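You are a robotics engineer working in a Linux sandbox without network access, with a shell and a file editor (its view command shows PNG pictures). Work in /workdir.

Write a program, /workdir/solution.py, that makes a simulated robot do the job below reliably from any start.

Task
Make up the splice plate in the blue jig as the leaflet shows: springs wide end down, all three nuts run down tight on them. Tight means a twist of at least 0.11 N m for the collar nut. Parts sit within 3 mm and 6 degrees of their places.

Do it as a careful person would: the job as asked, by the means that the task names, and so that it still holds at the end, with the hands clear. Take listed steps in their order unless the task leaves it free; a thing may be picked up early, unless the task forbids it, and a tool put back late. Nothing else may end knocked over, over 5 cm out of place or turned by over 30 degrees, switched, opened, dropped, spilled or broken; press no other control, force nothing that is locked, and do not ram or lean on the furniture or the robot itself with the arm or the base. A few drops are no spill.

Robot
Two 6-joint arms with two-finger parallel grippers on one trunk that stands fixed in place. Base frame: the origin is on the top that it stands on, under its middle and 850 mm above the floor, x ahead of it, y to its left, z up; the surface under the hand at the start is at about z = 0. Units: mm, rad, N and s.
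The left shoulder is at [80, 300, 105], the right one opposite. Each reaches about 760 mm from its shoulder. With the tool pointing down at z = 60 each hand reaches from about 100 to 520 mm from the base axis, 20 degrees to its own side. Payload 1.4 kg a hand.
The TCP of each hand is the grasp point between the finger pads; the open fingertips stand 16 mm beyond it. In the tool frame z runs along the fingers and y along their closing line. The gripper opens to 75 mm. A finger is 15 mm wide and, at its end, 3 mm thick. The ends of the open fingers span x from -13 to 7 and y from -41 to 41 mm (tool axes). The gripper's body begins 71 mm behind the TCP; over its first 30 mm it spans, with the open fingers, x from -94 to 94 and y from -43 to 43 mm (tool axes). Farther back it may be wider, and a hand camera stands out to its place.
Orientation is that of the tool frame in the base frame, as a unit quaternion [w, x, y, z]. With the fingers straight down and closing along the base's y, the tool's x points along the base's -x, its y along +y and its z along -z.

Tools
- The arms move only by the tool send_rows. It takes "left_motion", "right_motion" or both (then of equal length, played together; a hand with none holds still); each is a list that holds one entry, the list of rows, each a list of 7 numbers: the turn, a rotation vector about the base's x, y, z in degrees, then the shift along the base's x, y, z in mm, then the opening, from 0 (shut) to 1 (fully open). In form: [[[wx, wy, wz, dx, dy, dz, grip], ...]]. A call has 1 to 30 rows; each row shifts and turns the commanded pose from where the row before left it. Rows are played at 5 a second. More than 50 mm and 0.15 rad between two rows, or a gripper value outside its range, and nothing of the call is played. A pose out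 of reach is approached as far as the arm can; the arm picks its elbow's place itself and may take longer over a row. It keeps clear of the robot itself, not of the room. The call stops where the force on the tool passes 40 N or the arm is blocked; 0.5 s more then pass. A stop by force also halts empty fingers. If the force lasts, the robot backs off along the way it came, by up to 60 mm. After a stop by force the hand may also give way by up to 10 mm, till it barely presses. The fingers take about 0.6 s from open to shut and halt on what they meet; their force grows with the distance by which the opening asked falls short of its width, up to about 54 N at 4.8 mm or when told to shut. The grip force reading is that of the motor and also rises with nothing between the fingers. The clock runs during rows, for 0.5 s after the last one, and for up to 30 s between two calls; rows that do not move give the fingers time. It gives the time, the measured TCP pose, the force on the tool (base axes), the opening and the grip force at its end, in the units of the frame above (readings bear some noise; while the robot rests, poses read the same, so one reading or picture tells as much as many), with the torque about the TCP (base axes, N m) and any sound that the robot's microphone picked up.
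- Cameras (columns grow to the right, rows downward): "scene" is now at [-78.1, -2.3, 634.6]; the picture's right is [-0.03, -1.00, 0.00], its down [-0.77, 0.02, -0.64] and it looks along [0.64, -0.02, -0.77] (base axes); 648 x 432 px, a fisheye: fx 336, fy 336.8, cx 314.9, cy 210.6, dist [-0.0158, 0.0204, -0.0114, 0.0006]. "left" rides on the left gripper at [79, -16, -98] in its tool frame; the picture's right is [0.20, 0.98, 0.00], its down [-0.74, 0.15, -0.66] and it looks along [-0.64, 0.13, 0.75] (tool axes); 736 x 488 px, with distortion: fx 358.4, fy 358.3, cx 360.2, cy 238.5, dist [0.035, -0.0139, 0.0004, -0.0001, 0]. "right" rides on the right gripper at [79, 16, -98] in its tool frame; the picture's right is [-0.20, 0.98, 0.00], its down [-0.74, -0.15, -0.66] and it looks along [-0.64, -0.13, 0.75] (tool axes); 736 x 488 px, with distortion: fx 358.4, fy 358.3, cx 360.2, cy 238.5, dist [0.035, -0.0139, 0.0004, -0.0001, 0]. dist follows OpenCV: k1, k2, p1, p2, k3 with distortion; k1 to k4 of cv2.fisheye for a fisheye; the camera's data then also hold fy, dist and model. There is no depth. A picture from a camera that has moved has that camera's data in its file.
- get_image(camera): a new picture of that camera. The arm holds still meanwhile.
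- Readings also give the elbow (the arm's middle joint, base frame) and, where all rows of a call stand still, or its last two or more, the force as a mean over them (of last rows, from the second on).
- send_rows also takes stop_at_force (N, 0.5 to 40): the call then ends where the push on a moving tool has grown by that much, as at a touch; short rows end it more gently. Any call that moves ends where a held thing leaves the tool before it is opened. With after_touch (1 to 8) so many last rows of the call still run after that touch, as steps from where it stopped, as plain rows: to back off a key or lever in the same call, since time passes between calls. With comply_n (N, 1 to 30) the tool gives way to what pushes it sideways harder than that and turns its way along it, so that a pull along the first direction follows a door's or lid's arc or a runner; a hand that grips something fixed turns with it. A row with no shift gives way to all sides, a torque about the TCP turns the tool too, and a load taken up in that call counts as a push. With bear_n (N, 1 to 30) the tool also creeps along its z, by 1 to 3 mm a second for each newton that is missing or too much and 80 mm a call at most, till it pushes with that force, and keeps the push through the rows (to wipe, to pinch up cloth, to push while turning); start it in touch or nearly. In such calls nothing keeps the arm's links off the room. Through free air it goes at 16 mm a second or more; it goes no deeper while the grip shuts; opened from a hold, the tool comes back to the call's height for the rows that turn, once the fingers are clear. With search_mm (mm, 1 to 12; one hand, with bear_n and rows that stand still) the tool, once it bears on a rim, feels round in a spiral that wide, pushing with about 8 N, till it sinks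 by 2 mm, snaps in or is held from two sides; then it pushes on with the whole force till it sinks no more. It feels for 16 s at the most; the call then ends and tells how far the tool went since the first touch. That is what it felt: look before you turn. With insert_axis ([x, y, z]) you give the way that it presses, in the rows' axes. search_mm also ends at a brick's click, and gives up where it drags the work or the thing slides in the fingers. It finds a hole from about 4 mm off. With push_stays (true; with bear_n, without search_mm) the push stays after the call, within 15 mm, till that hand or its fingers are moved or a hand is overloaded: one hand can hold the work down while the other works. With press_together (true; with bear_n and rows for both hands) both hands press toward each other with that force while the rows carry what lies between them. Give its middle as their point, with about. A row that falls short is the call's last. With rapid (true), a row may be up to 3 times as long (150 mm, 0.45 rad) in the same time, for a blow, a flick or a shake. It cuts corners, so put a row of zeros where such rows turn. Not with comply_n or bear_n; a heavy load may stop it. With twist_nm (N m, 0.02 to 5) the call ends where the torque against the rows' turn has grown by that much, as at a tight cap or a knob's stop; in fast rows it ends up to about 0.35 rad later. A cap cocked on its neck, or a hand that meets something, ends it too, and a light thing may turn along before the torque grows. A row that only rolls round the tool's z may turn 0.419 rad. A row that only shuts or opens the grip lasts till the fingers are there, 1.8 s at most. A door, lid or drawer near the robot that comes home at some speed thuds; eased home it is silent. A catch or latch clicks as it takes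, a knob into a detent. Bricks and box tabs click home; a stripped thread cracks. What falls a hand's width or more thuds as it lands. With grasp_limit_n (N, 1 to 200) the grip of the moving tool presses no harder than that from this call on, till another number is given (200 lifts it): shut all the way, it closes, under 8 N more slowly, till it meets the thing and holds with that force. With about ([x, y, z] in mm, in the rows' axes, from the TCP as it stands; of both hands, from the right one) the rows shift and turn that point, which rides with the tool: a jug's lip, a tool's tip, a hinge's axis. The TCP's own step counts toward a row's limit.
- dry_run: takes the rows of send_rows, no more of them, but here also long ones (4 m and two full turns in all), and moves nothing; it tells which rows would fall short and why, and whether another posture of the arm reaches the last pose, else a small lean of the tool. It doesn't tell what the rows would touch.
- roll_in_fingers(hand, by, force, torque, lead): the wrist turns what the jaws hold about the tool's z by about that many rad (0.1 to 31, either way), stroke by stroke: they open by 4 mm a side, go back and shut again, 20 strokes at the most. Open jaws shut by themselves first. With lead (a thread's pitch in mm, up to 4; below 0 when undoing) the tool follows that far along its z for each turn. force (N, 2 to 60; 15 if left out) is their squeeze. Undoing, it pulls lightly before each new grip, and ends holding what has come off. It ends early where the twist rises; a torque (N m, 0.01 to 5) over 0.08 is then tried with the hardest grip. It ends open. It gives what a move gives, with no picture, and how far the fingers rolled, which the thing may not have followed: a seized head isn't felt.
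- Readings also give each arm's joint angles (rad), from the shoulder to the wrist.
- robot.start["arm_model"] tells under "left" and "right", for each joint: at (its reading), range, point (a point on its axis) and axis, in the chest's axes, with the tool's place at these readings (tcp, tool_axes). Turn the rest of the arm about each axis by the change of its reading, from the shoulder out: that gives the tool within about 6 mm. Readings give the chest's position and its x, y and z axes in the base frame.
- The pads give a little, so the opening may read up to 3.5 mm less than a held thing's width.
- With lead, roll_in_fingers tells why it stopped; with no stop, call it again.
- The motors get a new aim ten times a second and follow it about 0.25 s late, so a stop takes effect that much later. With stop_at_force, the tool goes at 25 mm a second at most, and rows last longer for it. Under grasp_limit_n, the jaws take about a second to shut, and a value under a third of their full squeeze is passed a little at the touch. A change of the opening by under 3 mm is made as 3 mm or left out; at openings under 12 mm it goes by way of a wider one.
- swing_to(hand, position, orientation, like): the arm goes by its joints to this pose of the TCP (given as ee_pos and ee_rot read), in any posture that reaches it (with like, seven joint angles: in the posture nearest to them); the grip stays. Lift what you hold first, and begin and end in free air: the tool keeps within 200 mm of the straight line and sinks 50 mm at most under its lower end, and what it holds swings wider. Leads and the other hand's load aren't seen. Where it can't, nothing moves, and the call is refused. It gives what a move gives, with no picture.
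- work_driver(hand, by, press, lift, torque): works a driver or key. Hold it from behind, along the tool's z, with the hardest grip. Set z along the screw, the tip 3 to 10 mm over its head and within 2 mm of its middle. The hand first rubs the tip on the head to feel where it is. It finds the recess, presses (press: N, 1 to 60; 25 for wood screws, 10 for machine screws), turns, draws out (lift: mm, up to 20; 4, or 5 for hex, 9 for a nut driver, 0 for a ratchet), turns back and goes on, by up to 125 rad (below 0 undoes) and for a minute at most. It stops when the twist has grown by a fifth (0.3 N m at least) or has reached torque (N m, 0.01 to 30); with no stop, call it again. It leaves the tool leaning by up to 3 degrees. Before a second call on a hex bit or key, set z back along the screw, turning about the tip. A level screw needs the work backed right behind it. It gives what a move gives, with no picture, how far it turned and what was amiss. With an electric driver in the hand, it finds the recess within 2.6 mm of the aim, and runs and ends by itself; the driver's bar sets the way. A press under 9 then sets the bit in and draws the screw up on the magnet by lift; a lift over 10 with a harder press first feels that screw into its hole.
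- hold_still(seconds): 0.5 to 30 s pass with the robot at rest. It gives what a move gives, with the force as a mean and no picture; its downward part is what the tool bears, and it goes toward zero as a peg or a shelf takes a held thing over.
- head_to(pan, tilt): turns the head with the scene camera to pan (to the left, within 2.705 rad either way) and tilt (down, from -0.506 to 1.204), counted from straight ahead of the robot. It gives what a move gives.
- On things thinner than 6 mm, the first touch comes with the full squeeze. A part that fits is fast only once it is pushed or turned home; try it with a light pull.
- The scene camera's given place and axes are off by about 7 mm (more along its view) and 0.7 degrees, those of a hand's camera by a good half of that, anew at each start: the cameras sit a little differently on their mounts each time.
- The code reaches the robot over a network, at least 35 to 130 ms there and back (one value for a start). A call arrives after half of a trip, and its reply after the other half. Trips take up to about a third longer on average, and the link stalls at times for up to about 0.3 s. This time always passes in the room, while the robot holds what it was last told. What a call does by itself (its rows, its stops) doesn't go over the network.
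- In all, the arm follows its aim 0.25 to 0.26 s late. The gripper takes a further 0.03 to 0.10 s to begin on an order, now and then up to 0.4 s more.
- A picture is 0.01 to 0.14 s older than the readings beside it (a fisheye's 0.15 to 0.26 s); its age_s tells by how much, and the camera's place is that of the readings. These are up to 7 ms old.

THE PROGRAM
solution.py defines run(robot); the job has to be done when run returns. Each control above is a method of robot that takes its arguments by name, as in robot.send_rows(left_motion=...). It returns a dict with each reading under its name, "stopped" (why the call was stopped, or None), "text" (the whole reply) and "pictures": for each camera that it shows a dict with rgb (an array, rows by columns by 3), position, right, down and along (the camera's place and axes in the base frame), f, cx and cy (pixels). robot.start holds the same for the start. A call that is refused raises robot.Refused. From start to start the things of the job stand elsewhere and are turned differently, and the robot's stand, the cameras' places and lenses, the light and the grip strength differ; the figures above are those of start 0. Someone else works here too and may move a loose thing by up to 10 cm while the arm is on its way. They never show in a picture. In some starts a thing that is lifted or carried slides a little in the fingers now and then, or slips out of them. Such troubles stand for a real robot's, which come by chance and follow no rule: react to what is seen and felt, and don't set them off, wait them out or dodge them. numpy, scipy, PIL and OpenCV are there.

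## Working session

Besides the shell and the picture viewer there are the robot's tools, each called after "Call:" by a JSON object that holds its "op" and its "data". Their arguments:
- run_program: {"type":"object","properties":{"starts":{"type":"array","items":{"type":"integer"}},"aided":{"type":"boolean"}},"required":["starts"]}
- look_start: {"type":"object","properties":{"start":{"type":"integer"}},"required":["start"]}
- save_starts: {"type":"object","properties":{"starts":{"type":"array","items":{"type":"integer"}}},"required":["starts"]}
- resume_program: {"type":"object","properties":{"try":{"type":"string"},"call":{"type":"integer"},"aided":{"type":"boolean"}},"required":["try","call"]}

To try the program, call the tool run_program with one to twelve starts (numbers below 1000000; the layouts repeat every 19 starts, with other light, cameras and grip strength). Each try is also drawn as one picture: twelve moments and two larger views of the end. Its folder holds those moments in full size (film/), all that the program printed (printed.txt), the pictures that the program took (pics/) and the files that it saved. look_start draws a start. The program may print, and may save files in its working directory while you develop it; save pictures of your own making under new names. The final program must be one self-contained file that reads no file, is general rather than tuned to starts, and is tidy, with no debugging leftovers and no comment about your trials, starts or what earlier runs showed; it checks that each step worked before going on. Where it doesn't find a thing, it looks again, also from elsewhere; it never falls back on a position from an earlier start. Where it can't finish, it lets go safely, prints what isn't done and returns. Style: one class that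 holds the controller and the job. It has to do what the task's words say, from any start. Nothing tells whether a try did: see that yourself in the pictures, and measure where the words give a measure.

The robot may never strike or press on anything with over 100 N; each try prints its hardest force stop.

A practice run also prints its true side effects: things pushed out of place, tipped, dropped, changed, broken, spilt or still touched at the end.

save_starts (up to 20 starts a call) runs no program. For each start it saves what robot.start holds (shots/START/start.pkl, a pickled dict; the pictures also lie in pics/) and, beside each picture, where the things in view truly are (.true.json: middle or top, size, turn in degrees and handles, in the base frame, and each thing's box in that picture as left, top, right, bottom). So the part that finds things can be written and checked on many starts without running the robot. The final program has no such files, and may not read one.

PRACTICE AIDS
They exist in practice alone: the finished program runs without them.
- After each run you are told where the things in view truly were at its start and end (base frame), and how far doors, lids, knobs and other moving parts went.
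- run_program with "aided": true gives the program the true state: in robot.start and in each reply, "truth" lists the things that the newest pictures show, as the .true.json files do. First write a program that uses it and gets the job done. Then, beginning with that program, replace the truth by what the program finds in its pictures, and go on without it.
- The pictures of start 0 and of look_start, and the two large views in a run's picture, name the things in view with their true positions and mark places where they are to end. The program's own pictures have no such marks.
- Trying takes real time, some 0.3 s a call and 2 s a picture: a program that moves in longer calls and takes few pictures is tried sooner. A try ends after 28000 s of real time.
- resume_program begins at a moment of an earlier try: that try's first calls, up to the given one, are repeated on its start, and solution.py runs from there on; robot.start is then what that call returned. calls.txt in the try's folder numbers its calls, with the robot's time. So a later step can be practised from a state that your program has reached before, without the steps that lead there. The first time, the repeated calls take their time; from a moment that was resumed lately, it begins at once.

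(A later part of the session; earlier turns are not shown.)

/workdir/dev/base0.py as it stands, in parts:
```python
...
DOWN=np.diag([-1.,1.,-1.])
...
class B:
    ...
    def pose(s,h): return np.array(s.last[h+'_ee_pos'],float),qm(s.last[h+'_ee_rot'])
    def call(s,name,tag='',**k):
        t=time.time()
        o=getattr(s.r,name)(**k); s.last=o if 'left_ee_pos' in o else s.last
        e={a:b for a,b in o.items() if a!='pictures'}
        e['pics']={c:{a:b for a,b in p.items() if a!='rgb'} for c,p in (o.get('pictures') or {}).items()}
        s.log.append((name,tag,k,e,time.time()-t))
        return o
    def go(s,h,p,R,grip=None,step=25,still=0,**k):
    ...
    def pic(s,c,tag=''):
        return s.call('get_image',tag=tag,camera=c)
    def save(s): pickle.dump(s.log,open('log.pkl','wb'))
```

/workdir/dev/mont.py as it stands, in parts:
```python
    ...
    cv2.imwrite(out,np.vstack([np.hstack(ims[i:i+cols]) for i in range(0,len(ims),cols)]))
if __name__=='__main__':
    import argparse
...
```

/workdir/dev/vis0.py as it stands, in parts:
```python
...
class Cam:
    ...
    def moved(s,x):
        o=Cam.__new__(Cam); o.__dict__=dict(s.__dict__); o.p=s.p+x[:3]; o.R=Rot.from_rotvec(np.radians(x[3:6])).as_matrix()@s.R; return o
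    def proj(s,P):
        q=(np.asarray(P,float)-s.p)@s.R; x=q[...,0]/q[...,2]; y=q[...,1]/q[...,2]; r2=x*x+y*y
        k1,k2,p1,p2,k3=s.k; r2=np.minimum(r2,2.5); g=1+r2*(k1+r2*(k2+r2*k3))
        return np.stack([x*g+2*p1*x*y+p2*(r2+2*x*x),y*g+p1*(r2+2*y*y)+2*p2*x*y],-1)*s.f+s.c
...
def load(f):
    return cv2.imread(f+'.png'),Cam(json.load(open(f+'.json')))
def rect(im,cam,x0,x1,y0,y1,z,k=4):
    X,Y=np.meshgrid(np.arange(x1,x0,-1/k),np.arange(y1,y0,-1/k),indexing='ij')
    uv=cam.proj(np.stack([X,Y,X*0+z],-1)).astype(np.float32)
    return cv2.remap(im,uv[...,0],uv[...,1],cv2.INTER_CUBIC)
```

View /workdir/v/a.png

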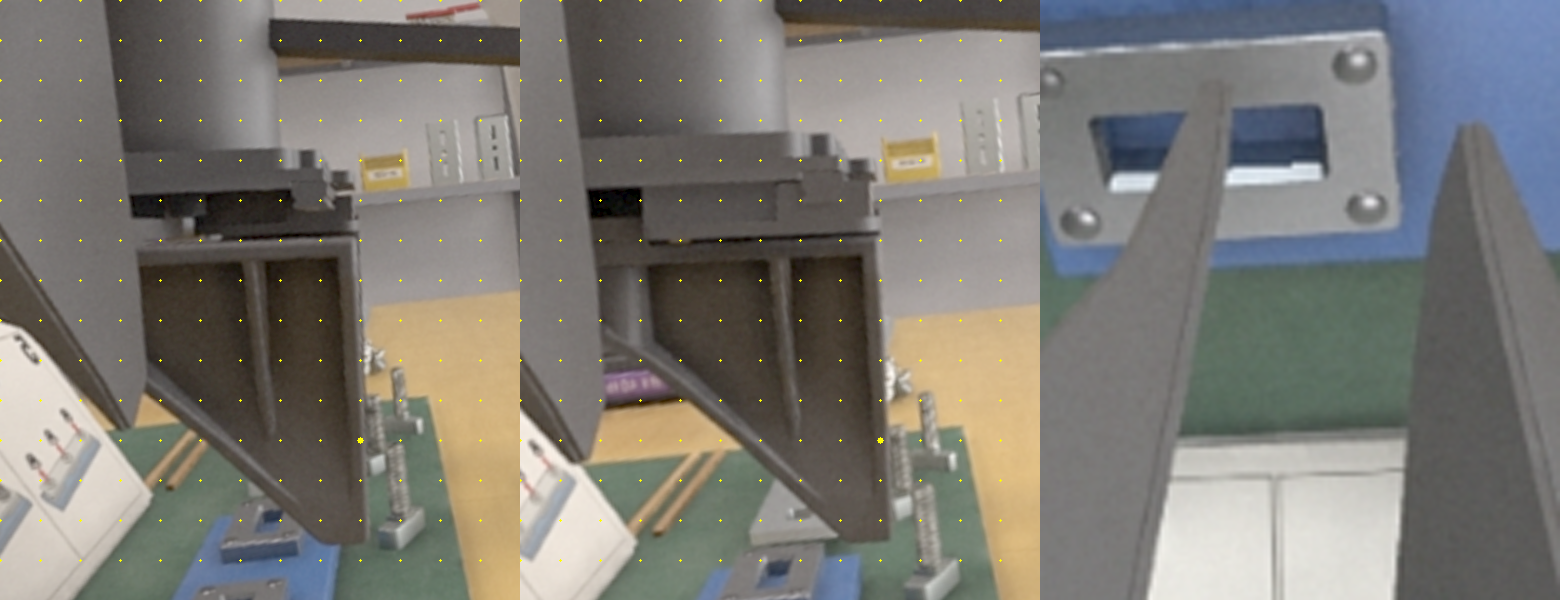

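```bash
cd /workdir && cat > dev/calib0.py <<'EOF'
import sys,pickle,glob; sys.path.insert(0,'/workdir/dev')
from vis0 import *
from base0 import qm
from scipy.ndimage import map_coordinates, gaussian_filter1d
def seg(a,b,step=3,m=1.5):
    a=np.array(a,float);b=np.array(b,float);L=np.linalg.norm(b-a);t=(b-a)/L
    return a,b,L
def line(a,b,n):
    a=np.array(a,float);b=np.array(b,float);s=(np.arange(n)+1.0)/(n+1)
    return np.c_[a+s[:,None]*(b-a),np.tile((b-a)/np.linalg.norm(b-a),(n,1))]
def box(cx,cy,hx,hy,z,nx,ny):
    return np.vstack([line((cx-hx,cy-hy,z),(cx-hx,cy+hy,z),ny),line((cx+hx,cy-hy,z),(cx+hx,cy+hy,z),ny),line((cx-hx,cy-hy,z),(cx+hx,cy-hy,z),nx),line((cx-hx,cy+hy,z),(cx+hx,cy+hy,z),nx)])
def circ(cx,cy,z,r,n):
    a=np.arange(n)*2*np.pi/n
    return np.c_[cx+r*np.cos(a),cy+r*np.sin(a),z+0*a,-np.sin(a),np.cos(a),0*a]
names=['pitch','fx','fy','px','py','zb','bx','by','hp','hx','hy']
G0=np.array([100,20.3,30,7.8,18.7,28,36,135,100,7,10.])
def model(g):
    pitch,fx,fy,px,py,zb,bx,by,hp,hx,hy=g
    o=[]
    for k in(-1,0,1):
        o+=[box(0,k*pitch,fx,fy,36,10,14),box(0,k*pitch,px,py,36,4,10),box(0,293+k*hp,hx,hy,30,4,5)]
    o+=[line((bx,-by,zb),(bx,by,zb),50),line((-36,-135,12),(-36,135,12),50),line((-bx,-by,zb),(bx,-by,zb),10),line((-bx,by,zb),(bx,by,zb),10)]
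    o+=[box(0,293,24,125,30,8,40),box(95,0,195,425,12,60,100)]
    for y in(-255,-320,-385): o.append(circ(0,y,23,18,24))
    return np.vstack(o)
def fingermask(im):
    m=np.zeros(im.shape[:2],np.uint8)
    cv2.fillPoly(m,[np.array([[255,150],[285,170],[290,380],[430,380],[430,190],[490,150],[736,380],[736,488],[30,488],[40,330]])],1)
    return m
def profiles(f,uv,n,L):
    s=np.arange(-L-2,L+2.1,1.0); t=np.c_[-n[:,1],n[:,0]]
    o=0
    for k in(-1.2,0,1.2):
        P=(uv[:,None]+s[None,:,None]*n[:,None]+k*t[:,None]).astype(np.float32)
        o=o+cv2.remap(f,P[...,0],P[...,1],cv2.INTER_LINEAR,borderMode=cv2.BORDER_REPLICATE)/3
    d=np.linalg.norm(o[:,2:]-o[:,:-2],axis=2)/2
    return s[1:-1],d
def edges(f,mask,cam,M,L):
    uv=cam.proj(M[:,:3]); t=cam.proj(M[:,:3]+M[:,3:]*.5)-uv; t/=np.linalg.norm(t,axis=1)[:,None]; n=np.c_[-t[:,1],t[:,0]]
    ok=(((M[:,:3]-cam.p)@cam.R[:,2])>40)&(uv[:,0]>4)&(uv[:,0]<731)&(uv[:,1]>4)&(uv[:,1]<483)
    ok[ok]&=mask[uv[ok,1].astype(int),uv[ok,0].astype(int)]==0
    idx=np.where(ok)[0]; s,d=profiles(f,uv[idx],n[idx],L)
    pk=(d[:,1:-1]>=d[:,2:])&(d[:,1:-1]>d[:,:-2])
    sc=np.minimum(d[:,1:-1],.06)*pk*np.exp(-.5*(s[1:-1]/(L*.6))**2); j=sc.argmax(1)+1; r=np.arange(len(j))
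    a,b,c=d[r,j-1],d[r,j],d[r,j+1]; off=s[j]+.5*(a-c)/np.minimum(a-2*b+c,-1e-9); good=(b>.02)&(sc.max(1)>0)
    return idx[good],(uv[idx]+off[:,None]*n[idx])[good],n[idx][good]
def feat(im): return np.log(cv2.GaussianBlur(im.astype(np.float32),(0,0),.7)+25)
def tcpmove(cam,tcp,x):
    Q=Rot.from_rotvec(np.radians(x[3:])).as_matrix()
    return cam.moved(np.r_[x[:3]+(Q-np.eye(3))@(cam.p-tcp),x[3:]])
def coarse(im,cam,tcp,M,mask,x0):
    f=cv2.GaussianBlur(im.astype(np.float32),(0,0),1); ch=np.log(f+15); ch=np.dstack([ch[...,0]-ch[...,2],ch[...,1]-ch[...,0]])
    best=None
    f=feat(im)
    rng=np.random.default_rng(0)
    for k in range(14):
        x=x0+(k>0)*rng.normal(size=6)*[4,4,3,1.2,1.2,1.2]
        x,sc,n=refine(f,mask,cam,tcp,M,x,(16,10,6,4,3))
        if best is None or sc>best[1]: best=(x,sc,n)
        if best[1]>.8*best[2] and k>=2: break
    return best
def refine(f,mask,cam,tcp,M,x,Ls):
    for L in Ls:
        i,q,n=edges(f,mask,tcpmove(cam,tcp,x),M,L)
        fun=lambda x:np.r_[((tcpmove(cam,tcp,x).proj(M[i,:3])-q)*n).sum(1),x/[10,10,10,4,4,4]]
        x=least_squares(fun,x,loss='cauchy',f_scale=L/6,max_nfev=8).x
    r=fun(x)[:-6]
    return x,np.exp(-.5*(r/.8)**2).sum(),len(r)
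def frames(run):
    L=pickle.load(open(run+'/log.pkl','rb')); fs=sorted(glob.glob(run+'/pics/*.png')); fs=[f[:-4] for f in fs if '000_' not in f]
    j=0;out=[]
    for n,t,k,e,dt in L:
        if n=='get_image': out.append((fs[j],k['camera'],last,t)); j+=1
        elif 'left_ee_pos' in e: last=e
    return out
if __name__=='__main__':
    res={}
    for s,J in [(0,(280,100)),(7,(280,50)),(8,(230,100)),(19,(280,100))]:
        run=f'runs/004_start{s}'; M=model(G0); M[:,:2]+=J; x0={'left':np.zeros(6),'right':np.zeros(6)}; out=[]
        for fn,h,e,t in frames(run)[:32]:
            im,cam=load(fn); tcp=np.array(e[h+'_ee_pos'])
            x,sc,n=coarse(im,cam,tcp,M,fingermask(im),x0[h])
            if sc>.5*n: x0[h]=x
            out.append((fn,h,e,x,sc,n,J))
            if s==0: print(fn[-9:],tcp.round(),x.round(1),int(sc),n)
        res[s]=out
    pickle.dump(res,open('dev/cal0.pkl','wb'))
EOF
time python3 dev/calib0.py
```

```text
/003_left [278. 199. 130.] [-2.1  1.6  3.7  1.5 -0.6 -2.1] 242 331
/006_left [280.  99. 130.] [-3.1  3.5  6.3  1.2 -1.6 -2.6] 276 359
/008_left [279.  20. 110.] [-1.8  3.5  5.9  1.8 -2.2 -2.6] 230 317
/010_left [280.  99. 128.] [-2.4  4.1  4.7  1.4 -1.6 -2.5] 260 360
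/013_left [278. 101.  90.] [-2.4 -1.3  6.2  2.3 -1.4 -2.3] 221 317
/015_left [279. 100. 128.] [-3.2  2.7  5.8  1.3 -1.5 -2.6] 276 359
/017_left [279. 102. 100.] [-1.1  2.   6.9  2.9 -2.  -1.8] 193 233
/020_left [279. 100. 100.] [ 3.3  4.1  5.3  2.8 -0.5 -2. ] 183 226
/022_left [280. 100. 100.] [-1.5  2.2  6.4  3.1 -1.9 -2.1] 183 228
/025_left [278. 100.  99.] [-3.3  2.6  5.4  3.1 -2.  -2. ] 224 330
/027_left [279. 100. 100.] [-3.   3.1  4.3  2.7 -1.4 -2.3] 165 187
/030_left [280.  98. 101.] [ 0.2  3.2  2.3  2.3 -2.4 -1.9] 227 336
/032_left [258. 100. 109.] [-5.1  5.9  2.4  2.5 -1.8 -2.8] 237 374
/034_left [279.  99. 108.] [-0.2  0.5  4.4  1.7 -2.  -2.8] 300 425
/037_left [277. 102. 108.] [-4.6  1.1  3.5  2.2 -1.9 -1.8] 222 295
/039_left [255.  22. 117.] [-3.8  0.1  1.1  3.1 -1.8 -1.1] 148 265
/042_left [228. 201. 128.] [-5.5  1.9  0.1  2.4 -2.4 -2.2] 250 367
/044_left [276. 301. 126.] [-5.1 -1.7  3.3  1.1 -1.2 -2. ] 208 291
/046_left [277. 401. 128.] [-1.4 -3.8  4.3 -0.1  1.2 -2.1] 157 216
/049_left [377. 431. 127.] [ 0.1  0.1  0.2 -0.3  0.6 -2.2] 32 35
/051_left [375. 500. 126.] [-0.6 -5.8 -4.4  0.2  1.6 -1.8] 50 51
/054_left [278. 301. 177.] [-1.9 -2.   4.2  1.1  1.2 -2.1] 242 340
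079_right [ 278. -220.  130.] [ 0.1  4.8  0.2 -0.  -1.  -0.6] 89 128
081_right [ 280. -220.   71.] [-2.8  3.   2.1  0.9 -1.8 -0.3] 49 69
084_right [ 279. -154.   70.] [-6.3  3.8  1.4  1.6 -5.3  0.3] 79 128
086_right [ 279. -100.  131.] [-7.5  5.   1.6  1.8 -3.9  0.1] 179 247
088_right [280.   1. 110.] [-9.8  6.5  0.8  2.  -4.6  0.3] 223 300
091_right [280.   1. 110.] [-9.6  5.5  2.9  1.7 -4.1 -0. ] 202 260
093_right [278.   1. 109.] [-5.7  5.7  1.2  1.5 -3.1  0.1] 213 265
095_right [278.  50. 109.] [-9.2  3.3  3.8  1.7 -3.3  0.5] 267 399
098_right [281.   1. 111.] [-11.7   3.4   5.4   1.6  -3.5   0.3] 226 303
100_right [ 279. -102.  129.] [-10.4   5.2   5.6   2.6  -4.1   1. ] 161 233
real	0m53.035s
user	0m52.433s
sys	0m0.542s
```

```bash
cd /workdir && cat > dev/calib1.py <<'EOF'
from calib0 import *
res=pickle.load(open('dev/cal0.pkl','rb'))
fr=[r for s in res for r in res[s] if r[5]>200 and r[4]>.6*r[5]]
print(len(fr))
data=[]
for fn,h,e,x,sc,n,J in fr:
    im,cam=load(fn); data.append([feat(im),fingermask(im),cam,np.array(e[h+'_ee_pos']),x,np.r_[J,0,0,0,0],im])
g=G0.copy()
for it,L in enumerate((4,4,3,3,2,2)):
    H=np.zeros((len(g),)*2);b=np.zeros(len(g));tot=0
    M0=model(g); dM=[(model(g+np.eye(len(g))[k]*.01)-M0)[:,:3]/.01 for k in range(len(g))]
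    for d in data:
        f,mask,cam,tcp,x,J,_=d; M=M0+J
        x,sc,n=refine(f,mask,cam,tcp,M,x,(L,)); d[4]=x; c=tcpmove(cam,tcp,x)
        i,q,nn=edges(f,mask,c,M,L); fun=lambda c,P:((c.proj(P)-q)*nn).sum(1)
        r=fun(c,M[i,:3]); w=1/(1+(r/(L/4))**2); tot+=np.exp(-.5*(r/.8)**2).sum()
        A=np.array([(fun(tcpmove(cam,tcp,x+np.eye(6)[k]*.01),M[i,:3])-r)/.01 for k in range(6)]).T
        Bm=np.array([(fun(c,M[i,:3]+dM[k][i]*.01)-r)/.01 for k in range(len(g))]).T
        sw=np.sqrt(w)[:,None];A=A*sw;Bm=Bm*sw;r=r*sw[:,0]
        Bm=Bm-A@np.linalg.lstsq(A,Bm,rcond=None)[0]
        H+=Bm.T@Bm;b+=Bm.T@r
    g=g-1.5*np.linalg.solve(H,b); print(int(tot),dict(zip(names,g.round(2).tolist())))
o=[]
for k in(4,9):
    f,mask,cam,tcp,x,J,im=data[k]; c=tcpmove(cam,tcp,x)
    o.append(rect(im,c,255,305,-30,250,36,5))
    for p in model(g)+J:
        if p[2]==36: cv2.circle(o[-1],(int((250-p[1])*5+.5),int((305-p[0])*5+.5)),1,(0,0,255),-1)
f,mask,cam,tcp,x,J,im=data[16]; c=tcpmove(cam,tcp,x);o.append(rect(im,c,250,310,250,530,30,5))
for p in model(g)+J:
    if p[2]==30: cv2.circle(o[-1],(int((530-p[1])*5+.5),int((310-p[0])*5+.5)),1,(0,0,255),-1)
cv2.imwrite('v/a.png',np.vstack(o))
EOF
time python3 dev/calib1.py
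```

```text
98
21432 {'pitch': 100.1, 'fx': 20.37, 'fy': 30.02, 'px': 7.95, 'py': 18.81, 'zb': 27.77, 'bx': 35.69, 'by': 135.17, 'hp': 99.75, 'hx': 6.57, 'hy': 9.49}
22371 {'pitch': 100.15, 'fx': 20.35, 'fy': 30.04, 'px': 7.95, 'py': 18.85, 'zb': 27.78, 'bx': 35.6, 'by': 135.2, 'hp': 99.84, 'hx': 6.56, 'hy': 9.31}
22568 {'pitch': 100.12, 'fx': 20.3, 'fy': 30.03, 'px': 7.95, 'py': 18.87, 'zb': 27.8, 'bx': 35.5, 'by': 135.15, 'hp': 99.94, 'hx': 6.56, 'hy': 9.2}
22699 {'pitch': 100.11, 'fx': 20.27, 'fy': 30.03, 'px': 7.94, 'py': 18.88, 'zb': 27.8, 'bx': 35.43, 'by': 135.12, 'hp': 99.95, 'hx': 6.56, 'hy': 9.18}
22729 {'pitch': 100.06, 'fx': 20.24, 'fy': 30.01, 'px': 7.94, 'py': 18.89, 'zb': 27.77, 'bx': 35.41, 'by': 135.07, 'hp': 99.97, 'hx': 6.56, 'hy': 9.19}
22764 {'pitch': 100.03, 'fx': 20.21, 'fy': 30.0, 'px': 7.94, 'py': 18.89, 'zb': 27.73, 'bx': 35.4, 'by': 135.03, 'hp': 99.99, 'hx': 6.56, 'hy': 9.19}
real	0m8.502s
user	0m7.598s
sys	0m0.775s
```

View /workdir/v/a.png

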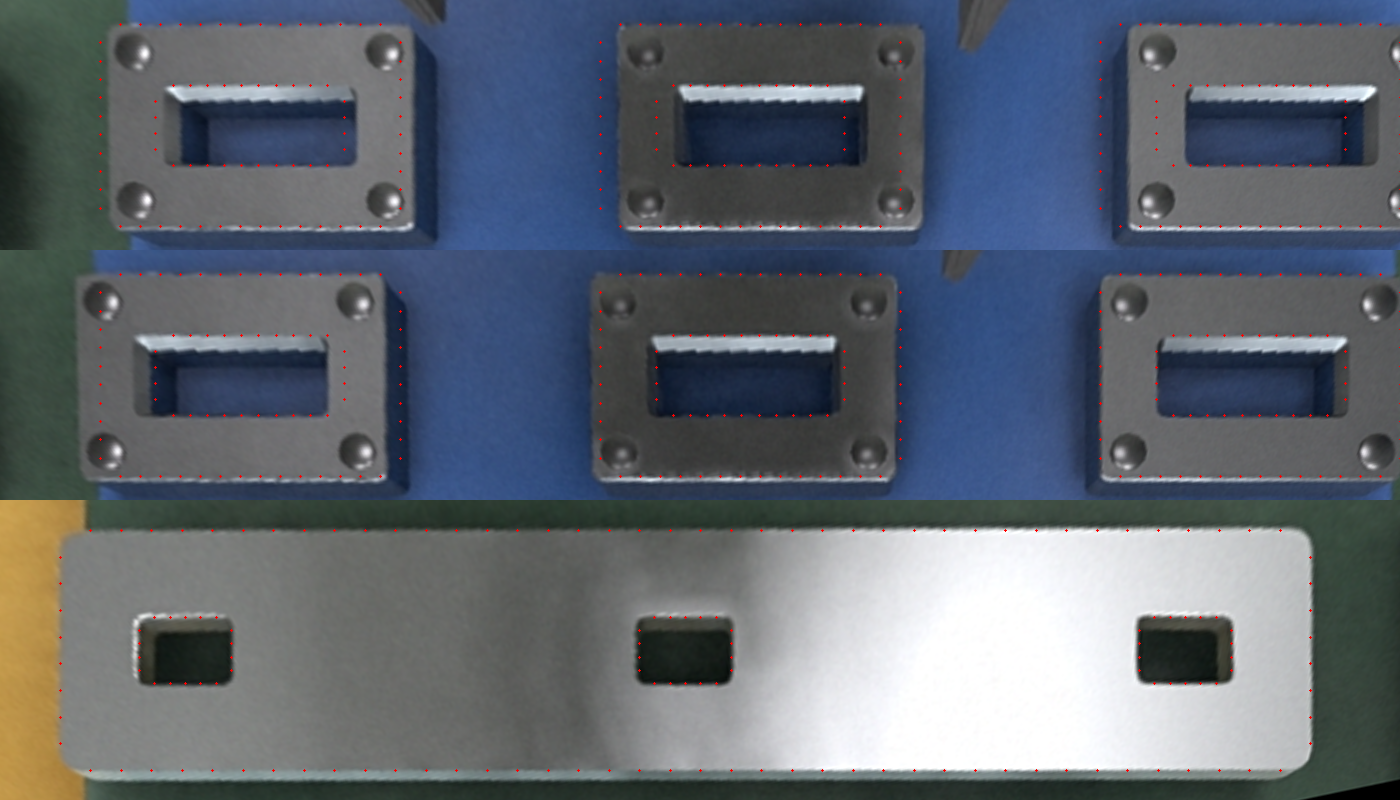

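```bash
cd /workdir
cat > dev/calib2.py <<'EOF'
from calib0 import *
G=np.array([100,20.2,30,7.95,18.9,27.8,35.4,135,100,6.56,9.2])
def sline(a,b,n,out):
    l=line(a,b,n); return np.c_[l[:,:3],np.tile(out,(n,1))]
def sbox(cx,cy,hx,hy,z,nx,ny,sg=1):
    return np.vstack([sline((cx-hx,cy-hy,z),(cx-hx,cy+hy,z),ny,(-sg,0,0)),sline((cx+hx,cy-hy,z),(cx+hx,cy+hy,z),ny,(sg,0,0)),sline((cx-hx,cy-hy,z),(cx+hx,cy-hy,z),nx,(0,-sg,0)),sline((cx-hx,cy+hy,z),(cx+hx,cy+hy,z),nx,(0,sg,0))])
def bluemodel(cam,J):
    o=[]
    for k in(-1,0,1):
        o.append(sbox(0,k*100,20.2,30,36,8,12))
    b=sbox(0,0,36,135,27.8,10,40,-1); b[:,:2]+=J; facing=((cam.p-b[:,:3])*-b[:,3:]).sum(1)>0; b[facing,2]=12
    o=np.vstack(o); o[:,:2]+=J
    return np.vstack([o,b])
def bluefit(im,cam,tcp,J,mask,x):
    f=np.log(cv2.GaussianBlur(im.astype(np.float32),(0,0),.8)+12); bl=np.clip((f[...,0]-f[...,2]-.15)/.45,0,1)
    for L in(40,24,12,8,5):
        c=tcpmove(cam,tcp,x); M=bluemodel(c,J); uv=c.proj(M[:,:3]); t=c.proj(M[:,:3]+np.cross(M[:,3:],[0,0,1]))-uv; n=np.c_[-t[:,1],t[:,0]]/np.linalg.norm(t,axis=1)[:,None]
        n*=np.sign(((c.proj(M[:,:3]+M[:,3:])-uv)*n).sum(1))[:,None]
        ok=(((M[:,:3]-cam.p)@cam.R[:,2])>40)&(uv[:,0]>4)&(uv[:,0]<731)&(uv[:,1]>4)&(uv[:,1]<483)
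        ok[ok]&=mask[uv[ok,1].astype(int),uv[ok,0].astype(int)]==0
        if ok.sum()<30: return x
        M,uv,n=M[ok],uv[ok],n[ok]; s=np.arange(-L,L+1.); P=(uv[:,None]+s[None,:,None]*n[:,None]).astype(np.float32)
        d=gaussian_filter1d(cv2.remap(bl,P[...,0],P[...,1],1,borderMode=1),1.5,axis=1,order=1)
        j=(d*np.exp(-.5*(s/L)**2)).argmax(1); g=d[np.arange(len(j)),j]>.08; q=(uv+s[j,None]*n)[g]; M=M[g];n=n[g]
        x=least_squares(lambda x:np.r_[((tcpmove(cam,tcp,x).proj(M[:,:3])-q)*n).sum(1),x/[8,8,8,3,3,3]],x,loss='cauchy',f_scale=max(1,L/8),max_nfev=12).x
    return x
if __name__=='__main__':
    res={}
    for s,J in [(0,(280,100)),(7,(280,50)),(8,(230,100)),(19,(280,100))]:
        run=f'runs/004_start{s}'; M=model(G); M[:,:2]+=J; out=[]; x0={'left':np.zeros(6),'right':np.zeros(6)}
        for k,(fn,h,e,t) in enumerate(frames(run)[:32]):
            im,cam=load(fn); tcp=np.array(e[h+'_ee_pos']); mask=fingermask(im)
            if k in(19,20,22,23,24): continue
            x=bluefit(im,cam,tcp,J,mask,x0[h])
            x,sc,n=refine(feat(im),mask,cam,tcp,M,x,(6,4,3,2,2))
            out.append((fn,h,e,x,sc,n,J)); x0[h]=x
        res[s]=out
    for a,b,c in zip(res[0],res[7],res[19]):
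        print(a[0][-9:],np.round(a[2][a[1]+'_ee_pos']).astype(int),*[' | '+' '.join('%5.1f'%v for v in r[3])+' %.2f'%(r[4]/r[5]) for r in(a,b,c)])
    pickle.dump(res,open('dev/cal0.pkl','wb'))
EOF
time python3 dev/calib2.py
```

```text
/003_left [278 199 130]  |  -0.4   1.2   4.2   1.7   0.5  -2.1 0.83  |  -2.0   8.6   4.4   0.8   1.8   0.4 0.83  |   3.9   1.3   2.3   1.6   0.7  -1.8 0.81
/006_left [280  99 130]  |   1.5   2.9   2.5   2.2  -0.2  -2.2 0.77  |  -0.6  11.0   2.8   1.5   1.3   0.3 0.79  |   5.7   2.7   0.9   2.1   0.1  -1.9 0.76
/008_left [279  20 110]  |   4.0   3.7   1.8   2.6   0.2  -2.2 0.68  |   1.9  12.6   2.3   1.8   1.9   0.2 0.74  |   8.2   3.7  -0.1   2.6   0.2  -1.7 0.69
/010_left [280  99 128]  |   1.7   3.0   2.3   2.3  -0.0  -2.1 0.77  |  -0.9  10.5   2.6   1.8   1.5   0.4 0.77  |   5.9   3.1   0.5   2.1   0.1  -1.8 0.77
/013_left [278 101  90]  |   4.1   2.9   2.8   2.4   2.9  -2.3 0.73  |   1.8  10.9   2.6   1.8   4.2   0.1 0.75  |   7.9   2.5   0.8   2.2   2.7  -2.0 0.72
/015_left [279 100 128]  |   1.3   2.2   2.1   2.3  -0.1  -2.2 0.77  |  -0.2  10.8   2.3   1.6   1.4   0.4 0.78  |   5.7   2.5   0.2   2.2   0.1  -1.9 0.76
/017_left [279 102 100]  |   0.8   4.0   5.7   2.6  -0.9  -1.9 0.86  |   2.2  13.0   5.2   2.1   0.6   0.5 0.80  |   4.8   1.5   2.6   2.6   0.1  -1.6 0.75
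/020_left [279 100 100]  |   4.4   4.1   3.6   2.2   0.4  -2.0 0.84  |   8.5  11.5   1.3   2.2   2.3   0.4 0.80  |   2.5   1.4   1.9   2.7   0.3  -1.7 0.85
/022_left [280 100 100]  |   0.3   2.8   5.4   2.6  -1.0  -2.3 0.87  |   1.0  11.7   4.9   2.0   0.6   0.1 0.82  |   3.0   0.1   2.8   2.6  -0.5  -2.0 0.78
/025_left [278 100  99]  |   4.3   2.5   2.5   2.3   2.8  -2.5 0.74  |   1.9  10.9   2.4   1.8   4.1  -0.0 0.75  |   8.0   2.5   0.6   2.2   2.5  -2.1 0.71
/027_left [279 100 100]  |   0.3   1.6   2.4   2.6   0.5  -2.4 0.87  |  -3.4   7.1   2.4   1.9   1.8   0.1 0.89  |   5.2   5.8   0.4   2.4   0.6  -1.9 0.90
/030_left [280  98 101]  |   2.5   3.3   2.7   2.3  -0.3  -1.9 0.73  |  -0.3  11.1   2.8   1.6   1.2   0.5 0.71  |   6.8   3.7   0.9   2.2  -0.3  -1.6 0.74
/032_left [258 100 109]  |  -1.3   5.0  -1.2   3.7  -1.6  -1.8 0.83  |  -3.8  13.5  -3.4   2.3  -0.2  -0.2 0.78  |   6.2   5.1   0.4   3.3   0.2  -1.3 0.68
/034_left [279  99 108]  |   3.4  -0.3   3.7   2.2  -0.0  -2.4 0.78  |   0.8   8.3   3.5   1.6   0.8   0.2 0.76  |   7.4   1.3   2.5   2.1  -0.0  -2.0 0.76
/037_left [277 102 108]  |  -1.6   3.2   2.2   3.0  -0.3  -1.4 0.74  |  -5.3  11.5  -0.7   2.2   1.6   0.3 0.83  |   4.1   3.7   1.1   2.7   0.3  -1.1 0.71
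/039_left [255  22 117]  |  -0.4   6.5  -3.9   3.4  -2.6  -1.2 0.78  |   0.5  16.0  -9.0   2.5  -0.4  -0.3 0.79  |   0.4   3.1  -3.2   3.4  -2.5  -1.1 0.78
/042_left [228 201 128]  |  -0.6   1.8   2.5   2.2   0.3  -2.1 0.80  |  -6.3  11.2  -1.1   1.3  -0.2   0.0 0.74  |   4.5   2.1   1.2   2.1   0.7  -1.7 0.79
/044_left [276 301 126]  |  -1.5  -1.4   4.3   1.1   1.2  -2.0 0.86  |  -3.8   5.1   2.6  -0.4   2.2   0.3 0.82  |   2.7  -2.1   5.5   1.7   2.0  -1.2 0.74
/046_left [277 401 128]  |  -1.2   1.7   2.7  -0.2   1.0  -2.1 0.80  |  -2.5   6.7   1.5  -0.8   1.8   0.6 0.81  |   3.4   2.6  -0.0  -0.6   1.1  -1.9 0.75
/054_left [278 301 177]  |  -1.5  -3.4   6.4   1.7   1.7  -1.8 0.81  |  -4.0   5.2   3.0  -0.4   2.2   0.3 0.85  |   2.4  -2.2   2.8   1.1   1.3  -1.6 0.83
086_right [ 279 -100  131]  |  -4.3   4.8   2.0   1.9  -2.1   0.2 0.75  |   0.0   1.3   2.9   1.3  -3.1  -4.3 0.76  |  -8.0   6.0   2.4   0.6  -3.4  -0.5 0.80
088_right [280   1 110]  |  -6.7   6.4   1.3   2.0  -2.4   0.3 0.77  |  -3.4   3.8   2.3   1.7  -3.8  -4.2 0.81  |  -7.9   6.4  -1.3   1.7  -3.2   0.0 0.82
091_right [280   1 110]  |  -5.3   4.1   0.8   2.9  -1.9  -0.1 0.64  |   0.6   5.8   2.9   1.8  -0.9  -4.6 0.76  |  -5.4   6.5  -1.3   1.9  -2.4  -0.2 0.70
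093_right [278   1 109]  |  -2.8   5.3   0.1   2.1  -1.4   0.3 0.88  |  -2.2   7.3   2.0   2.4  -2.5  -4.4 0.91  |  -5.1   6.9  -2.1   2.1  -2.1  -0.1 0.92
095_right [278  50 109]  |  -7.7   3.6   3.5   1.8  -2.5   0.6 0.72  |  -8.0   4.1   9.2   3.1  -2.4  -3.9 0.74  |  -7.7   6.5   2.4   1.8  -2.4   0.3 0.73
098_right [281   1 111]  |  -2.5   6.6   1.0   2.0   1.3   0.4 0.74  |  -0.2   5.4   2.2   1.8  -1.2  -4.1 0.67  |  -4.7   6.9  -1.4   1.8  -0.2   0.3 0.72
100_right [ 279 -102  129]  |  -4.7   5.4   1.5   1.7  -2.1   0.3 0.75  |  -2.4   2.0   2.4   1.2  -4.8  -4.1 0.78  |  -5.5   5.2  -1.1   1.4  -2.5  -0.0 0.75
real	0m9.902s
user	0m9.172s
sys	0m0.543s
```

```bash
cd /workdir && cat > dev/calib3.py <<'EOF'
from calib2 import *
res=pickle.load(open('dev/cal0.pkl','rb'))
def fk(am,q):
    R=np.eye(3);t=np.zeros(3);pts=[];ax=[]
    for j in range(7):
        if j==2: continue
        p=np.array(am['point'][j]);a=np.array(am['axis'][j]);a=a/np.linalg.norm(a)
        pts.append(R@p+t+[0,0,105]);ax.append(R@a)
        Q=Rot.from_rotvec(a*(q[j]-am['at'][j])).as_matrix(); t=t+R@(p-Q@p); R=R@Q
    return np.array(pts),np.array(ax),R@np.array(am['tcp'])+t+[0,0,105],R@np.array(am['tool_axes']).T
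def basis(am,e,h):
    pts,ax,tcp,R=fk(am,e[h+'_joint angles']); k=np.pi/180
    S=np.c_[np.cross(ax,tcp-pts)*k,ax]
    com=[(pts[1]+pts[2])/2,(pts[2]+pts[3])/2,pts[4],pts[5]+R[:,2]*30]; m=[1.5,1,.7,.9]; first=[1,2,3,5]
    tau=np.array([sum(m[i]*np.cross(com[i]-pts[j],[0,0,-9.81e-3])@ax[j] for i in range(4) if first[i]>=j) for j in range(6)])
    cam=tcp+R@[79,-16 if h=='left' else 16,-98]
    B=[*S,*(S[j]*tau[j] for j in(1,2,3,4,5)),*(np.r_[R[:,i],0,0,0] for i in range(3)),*(np.r_[np.cross(R[:,i],tcp-cam)*k,R[:,i]] for i in range(3))]
    return np.array(B).T,tau,tcp
SIG=np.r_[[2.]*6,[.3,.3,1,1,1],[3]*3,[.4]*3]
if __name__=='__main__':
  for s in res:
    st=pickle.load(open(f'shots/{s}/start.pkl','rb'))
    for h in('left','right'):
        fr=[r for r in res[s] if r[1]==h]; am=st['arm_model'][h]; D=[]
        for fn,h,e,x,sc,n,J in fr:
            B,tau,t=basis(am,e,h); im,cam=load(fn); D.append((B,feat(im),fingermask(im),cam,np.array(e[h+'_ee_pos']),tau,t))
        M=model(G);M[:,:2]+=J
        X=np.array([r[3] for r in fr]);W=np.array([1,1,1,2,2,3])
        th=least_squares(lambda th:np.r_[((np.array([d[0]@th for d in D])-X)*W).ravel(),th/SIG],SIG*0,loss='cauchy').x
        for L in(6,5,4,3,3,2,2):
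            A=[(d,*edges(d[1],d[2],tcpmove(d[3],d[4],d[0]@th),M,L)) for d in D]
            fun=lambda th:np.concatenate([((tcpmove(d[3],d[4],d[0]@th).proj(M[i,:3])-q)*n).sum(1)*.3 for d,i,q,n in A]+[th/SIG*.3])
            th=least_squares(fun,th,loss='cauchy',f_scale=.3*L/4,max_nfev=5).x
        print(s,h,'off',th[:6].round(2),'sag',th[6:11].round(2),'cam',th[11:].round(2))
        E=[]
        for d,r in zip(D,fr):
            x,sc,n=refine(d[1],d[2],d[3],d[4],M,d[0]@th,(3,2,2))
            dx=x-d[0]@th; dx[:3]+=np.cross(np.radians(dx[3:]),[0,0,36-d[4][2]]); E.append(dx)
            if s==0 and h=='left': print('  ',r[0][-8:],dx.round(1),'%.2f %.2f'%(sc/n,r[4]/r[5]),d[5].round(1)[1:4],(d[6]-d[4]).round(1))
        print('   rms',np.sqrt(np.mean(np.square(E),0)).round(2))
EOF
time python3 dev/calib3.py
```

```text
0 left off [-0.27  2.63 -1.24  1.13  0.61 -2.56] sag [-0.18 -0.02  0.91 -1.96  0.  ] cam [ 1.61 -2.09 -2.3  -0.75 -0.58  0.04]
   003_left [-0.1  1.  -1.6 -0.4 -1.3  0.2] 0.76 0.83 [5.8 5.5 0.3] [-0.5 -0.2 -0.4]
   006_left [ 0.3 -0.3 -0.3  0.1 -0.2  0.1] 0.77 0.77 [7.4 5.5 0.3] [-0.3 -0.4 -0.5]
   008_left [-0.7 -0.   1.7  0.1 -0.8 -0.2] 0.75 0.68 [9.1 5.5 0.3] [ 0.3 -0.  -0.2]
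   010_left [ 0.3  0.  -0.5  0.3 -0.1  0.3] 0.77 0.77 [7.4 5.5 0.3] [-0.4 -0.2 -0.1]
   013_left [-0.2 -0.  -0.2  0.4 -0.9  0.2] 0.76 0.73 [7.4 5.4 0.3] [ 0.1  0.1 -0.1]
   015_left [-0.1 -0.8 -0.7  0.2 -0.2  0.1] 0.77 0.77 [7.4 5.5 0.3] [-0.3  0.1 -0.4]
   017_left [-1.   0.   1.4  0.2 -1.  -0.1] 0.71 0.86 [7.7 5.4 0.3] [-0.4  0.2  0.1]
   020_left [ 0.1  0.2 -0.4  0.1  0.5  0. ] 0.77 0.84 [7.4 5.4 0.3] [-0.2 -0.4  0.2]
   022_left [-0.8  0.2  0.  -0.1 -1.  -0.6] 0.76 0.87 [7.7 5.5 0.3] [ 0.3 -0.2 -0.1]
   025_left [-0.4 -0.3 -0.5  0.4 -0.4  0. ] 0.74 0.74 [7.4 5.4 0.3] [-0.2  0.  -0.1]
   027_left [-0.4 -0.5  0.5  0.4 -0.5 -0. ] 0.87 0.87 [6.5 5.4 0.2] [-0.   0.2  0.1]
   030_left [ 0.4  0.1  0.   0.2 -0.1  0.3] 0.63 0.73 [7.4 5.5 0.3] [ 0.3  0.3 -0.7]
   032_left [ 1.1 -0.5 -1.3 -0.4 -0.1 -0.2] 0.69 0.83 [4.9 5.9 0.7] [0.  0.  0.4]
   034_left [-1.6  0.1  2.5 -0.5 -0.6 -0.3] 0.76 0.78 [ 8.6  5.1 -0.1] [ 0.1  0.4 -0.2]
   037_left [ 0.4 -0.5 -0.9  0.6 -0.2  0.3] 0.68 0.74 [5.5 5.9 0.7] [ 0.  -0.1 -0.2]
   039_left [ 1.3  0.3 -1.1  0.2 -0.1 -0.2] 0.68 0.78 [5.5 6.3 1.2] [-0.4 -0.4 -0.7]
   042_left [ 0.2 -2.  -0.5 -0.1 -0.7  0. ] 0.80 0.80 [3.7 5.6 0.4] [ 0.3 -0.2  0.4]
   044_left [-1.2  0.1  2.6 -0.6  0.1  0.1] 0.78 0.86 [4.7 5.6 0.4] [-0.3 -0.3 -0.4]
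   046_left [ 0.7  0.2 -0.5 -0.4 -0.1  0.2] 0.81 0.80 [5.5 5.5 0.3] [-0.1  0.  -0.2]
   054_left [-0.9  1.3  2.6 -1.   0.3 -0.5] 0.65 0.81 [4.8 5.5 0.4] [-0.2 -0.1  0.1]
   rms [0.75 0.65 1.27 0.4  0.59 0.25]
0 right off [ 0.91 -4.54  3.97 -2.35 -0.4   0.71] sag [ 0.21 -0.58  2.7   5.21  0.  ] cam [1.3  0.3  9.56 0.65 0.43 0.01]
   rms [0.44 0.34 0.7  0.18 0.96 0.17]
7 left off [-1.11  2.05 -4.37  1.54 -0.23 -0.81] sag [-0.04  0.67 -0.23 -2.15 -0.  ] cam [ 3.05  4.   -7.4  -0.2  -0.35 -0.  ]
   rms [0.88 0.76 1.81 0.62 0.77 0.28]
7 right off [ 1.92 -5.54  6.61 -1.5   1.27  6.2 ] sag [ 0.31 -1.2   3.94 40.34  0.  ] cam [ 0.02 -6.31 14.08 -0.19 -0.78  0.02]
   rms [1.13 0.66 1.65 0.35 0.5  0.25]
8 left off [ 0.89 -1.96  0.78 -1.79  0.38 -2.8 ] sag [ 0.14 -0.05  0.72  1.52  0.  ] cam [ 7.02  0.6  -0.77  0.42 -0.26 -0.01]
   rms [0.94 1.04 1.55 0.43 0.71 0.24]
8 right off [1.55 1.1  3.43 0.77 4.34 2.66] sag [ 0.08 -1.05  2.97 -3.84 -0.  ] cam [ 9.68 -2.48 -0.3   0.23 -0.95  0.04]
   rms [0.47 0.41 1.34 0.24 0.68 0.25]
19 left off [-0.61  1.37 -3.35  0.69  0.65 -2.51] sag [-0.04  0.54 -0.01 -2.84 -0.  ] cam [-4.5  -4.28 -4.15 -0.69  0.16  0.03]
   rms [0.7  0.61 0.93 0.41 0.73 0.18]
19 right off [ 1.46 -5.43  5.74 -4.15  0.17  1.62] sag [ 0.25 -0.4   1.06 22.96 -0.  ] cam [-0.41  0.24  3.14  0.75  0.45  0.01]
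   rms [0.37 0.25 1.03 0.19 0.79 0.19]
real	0m9.630s
user	0m15.281s
sys	0m0.180s
```

```bash
cd /workdir
cat dev/base0.py > solution.py && cat >> solution.py <<'EOF'
def run(robot):
    b=B(robot); h='left'; rng=np.random.default_rng(0)
    def rows(ds,**k):
        o=b.call('send_rows',left_motion=[[[0,0,0,*map(float,d),b.grip[h]] for d in ds]],**k)
        b.cmd[h]=(b.cmd[h][0]+np.sum(ds,0),b.cmd[h][1]); return o
    def line(d,n): return [np.array(d)/n]*n
    Z=np.zeros(3)
    def f(e): return '(%.1f %.1f %.1f)'%tuple(e)
    try:
        for T in ([260,100,110],[260,260,110]):
            T=np.array(T,float); b.go(h,T,DOWN)
            for mode in 'ABC':
              for k in range(3):
                d=rng.normal(size=3)*[15,15,0]+[0,0,20]
                rows(line(T+d-b.cmd[h][0],2)); rows(line(-d,2)+[Z]*2)
                s=mode+f(b.pose(h)[0]-T)
                for i in range(4):
                    e=T-b.pose(h)[0]
                    if mode=='A': rows([e,Z])
                    elif mode=='B':
                        P=[np.array([1,1,.5])*a for a in(5,-4,3,-2,1,0)]; P=[p+(e if i else 0)*.7 for p in P]
                        rows(list(np.diff([Z]+P,axis=0))+[Z])
                    else: rows([e/2+[0,0,6],e/2,[0,0,-3],[0,0,-3],Z,Z])
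                    s+=f(b.pose(h)[0]-T)
                print(s)
        T=np.array([210,100,60.]); b.go(h,T+[0,0,50],DOWN,grip=0.3); b.go(h,T,DOWN)
        def show(o): print(o['stopped'],o[h+'_ee_pos'],b.cmd[h][0].round(1),o[h+'_wrist_force'],o['time_s'],[x for x in o['text'].split('\n') if not x.startswith(('left','right','chest','head','time'))])
        show(rows(line([0,0,-45],22),stop_at_force=6)); show(rows([Z]*3)); show(rows(line([0,0,20],2)+[Z]*2))
        show(rows([Z]*15,bear_n=4)); show(rows([Z]*5,bear_n=4)); show(rows([Z]*3)); show(rows(line([0,0,10],2)+[Z]*2))
        show(rows(line([0,0,-16],8)+[Z]*2)); show(rows(line([0,0,-4],2)+[Z]*2)); show(rows(line([0,0,-4],2)+[Z]*2));show(rows(line([0,0,40],2)+[Z]*2))
    finally: b.save()
EOF
```

```text
(no output)
```

Call:
{"op": "run_program", "data": {"starts": [0]}}

```text
start 0: the program ran to its end; ended at 186 s after 123 calls; force stops 0; side effects: none; picture: runs/005_start0/film.png
truly, at the start (base frame, mm): splice plate middle [280.0, 393.0, 27.0], turned -90.0 degrees; bare bolt middle [224.0, 330.0, 38.0], turned 135.0 degrees; dished washer middle [280.0, -155.0, 23.0], turned -90.0 degrees; cone spring middle [344.0, -168.0, 23.0], turned -151.0 degrees; bare bolt middle [206.0, 414.0, 38.0], turned -150.0 degrees; dished washer middle [280.0, -220.0, 23.0], turned -90.0 degrees; cone spring middle [369.0, -224.0, 23.0], turned 128.0 degrees; bare bolt middle [210.0, 212.0, 38.0], turned 118.0 degrees; dished washer middle [280.0, -285.0, 23.0], turned -90.0 degrees; cone spring middle [350.0, -285.0, 23.0], turned -90.0 degrees; collar nut middle [315.0, -95.0, 19.0], turned 154.0 degrees; collar nut middle [420.0, -220.0, 19.0], turned -90.0 degrees; collar nut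 middle [232.0, -313.0, 19.0], turned 175.0 degrees; bolt jig middle [280.0, 100.0, 24.0], turned -90.0 degrees; green kit board middle [375.0, 100.0, 12.0], turned -90.0 degrees; leaflet middle [473.0, 100.0, 145.0], turned -90.0 degrees
truly, at the end (base frame, mm): splice plate middle [280.0, 393.0, 27.0], turned -90.0 degrees; bare bolt middle [224.0, 330.0, 38.0], turned 135.0 degrees; dished washer middle [280.0, -155.0, 23.0], turned -90.0 degrees; cone spring middle [344.0, -168.0, 23.0], turned -151.0 degrees; dished washer middle [280.0, -220.0, 23.0], turned -90.0 degrees; cone spring middle [369.0, -224.0, 23.0], turned 128.0 degrees; bare bolt middle [210.0, 212.0, 38.0], turned 118.0 degrees; dished washer middle [280.0, -285.0, 23.0], turned -90.0 degrees; cone spring middle [350.0, -285.0, 23.0], turned -90.0 degrees; collar nut middle [315.0, -95.0, 19.0], turned 154.0 degrees; collar nut middle [420.0, -220.0, 19.0], turned -90.0 degrees; collar nut middle [232.0, -313.0, 19.0], turned 175.0 degrees; bolt jig middle [280.0, 100.0, 24.0], turned -90.0 degrees; green kit board middle [375.0, 100.0, 12.0], turned -90.0 degrees; leaflet middle [473.0, 100.0, 145.0], turned -90.0 degrees; short bracket middle [470.0, -580.0, 6.0], turned -20.0 degrees
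-1.2)(0.1 0.1 -1.3)
B(-2.0 -1.1 0.4)(-1.6 0.0 0.3)(0.3 -0.3 0.3)(-0.2 -0.3 -0.7)(1.4 -0.3 0.7)
B(-1.8 1.0 0.9)(-1.2 0.2 1.1)(-0.9 0.7 0.3)(-0.4 -0.2 0.1)(0.6 0.0 -0.2)
B(-3.0 -0.5 1.9)(-2.4 0.5 1.2)(0.1 -0.1 0.7)(0.3 0.1 0.2)(0.4 0.2 -0.5)
C(-1.1 1.9 1.8)(0.0 -0.9 0.5)(-0.4 0.0 -1.3)(-0.6 -0.2 -0.1)(0.7 -0.9 1.2)
C(-2.2 1.0 0.3)(0.4 -0.2 1.6)(0.7 -1.0 0.5)(-0.9 0.6 -2.2)(0.0 0.5 1.1)
C(-0.6 0.9 0.6)(-0.6 -0.6 0.6)(-0.3 0.2 0.1)(0.5 0.2 0.4)(0.7 -0.3 -0.2)
left to [260. 260. 110.] err [-1.   0.1 -0.4] [0.2 0.1 1.1] F [3.8, 0.2, 1.5] w 75.0 None t 83.4
A(0.3 1.7 1.2)(-0.6 0.5 -0.2)(-0.4 -0.4 -0.6)(-0.3 -0.4 -0.5)(0.9 -0.8 0.2)
A(-0.9 0.2 1.8)(0.1 0.2 0.0)(0.1 0.2 -0.1)(0.0 -0.3 -0.1)(0.0 0.1 -0.2)
A(-2.5 1.0 -0.3)(-0.8 0.3 -0.3)(1.1 0.1 0.6)(1.2 0.1 0.6)(0.6 -0.5 0.2)
B(-1.6 0.0 2.5)(-0.9 1.1 0.6)(0.0 -0.3 0.0)(0.2 0.4 -0.3)(0.5 0.6 0.0)
B(-0.5 0.6 0.0)(-0.1 1.1 0.1)(-0.1 0.1 -0.1)(0.7 -0.3 0.8)(-0.2 0.0 0.5)
B(-0.3 1.7 0.6)(-0.4 1.4 1.0)(1.0 -0.1 0.2)(-0.1 0.2 -0.3)(-1.2 0.3 -1.1)
C(-1.1 1.4 2.8)(1.2 0.3 -0.2)(-0.6 -0.4 -1.3)(-0.7 0.3 -0.2)(0.7 -0.9 0.5)
C(-0.4 0.8 -0.5)(0.0 0.1 0.7)(0.1 -0.1 0.6)(-0.3 0.2 -0.8)(0.4 -0.2 1.5)
C(-0.1 0.6 1.3)(0.0 -0.2 0.3)(-0.1 -0.1 -0.7)(-0.4 0.5 0.6)(-0.2 -0.1 -0.3)
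left to [210. 100. 110.] err [0.5 1.7 0.7] [-0.1  0.1 -1.3] F [-2.8, 2.0, -1.5] w 22.3 None t 163.9
left to [210. 100.  60.] err [-2.3  2.8  3. ] [ 0.6  0.9 -0.6] F [-0.1, 0.2, 1.2] w 22.3 None t 164.9
stopped in row 18 (left hand): the force on the tool changed by as much as was asked; the commanded pose now lies on the row's line, as far along as the tool got [208.4, 101.0, 30.8] [210. 100.  15.] [-2.8, 3.4, 0.8] 169.2 ["stopped in row 18 (left hand): the force on the tool changed by as much as was asked; the commanded pose now lies on the row's line, as far along as the tool got"]
None [208.5, 100.7, 30.9] [210. 100.  15.] [-0.7, 1.1, -0.6] 170.3 []
None [210.6, 99.1, 48.8] [210. 100.  35.] [-1.1, 0.3, -2.5] 171.7 []
None [210.1, 99.6, 32.1] [210. 100.  35.] [-0.4, -0.4, 0.9] 175.3 []
None [209.6, 100.6, 30.3] [210. 100.  35.] [0.7, -1.9, 9.2] 176.9 []
None [209.5, 100.6, 30.3] [210. 100.  35.] [1.3, -0.9, 7.8] 178.1 []
None [210.8, 99.3, 36.1] [210. 100.  45.] [0.6, -0.4, -1.6] 179.5 []
None [208.2, 100.7, 29.3] [210. 100.  29.] [0.1, 0.1, 20.2] 182.1 []
None [206.6, 102.1, 27.3] [210. 100.  25.] [2.1, 1.7, 26.1] 183.4 []
None [205.9, 102.8, 25.3] [210. 100.  21.] [4.9, 0.1, 32.4] 184.8 []
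None [211.3, 99.5, 53.4] [210. 100.  61.] [0.2, 0.3, -1.5] 186.2 []
```

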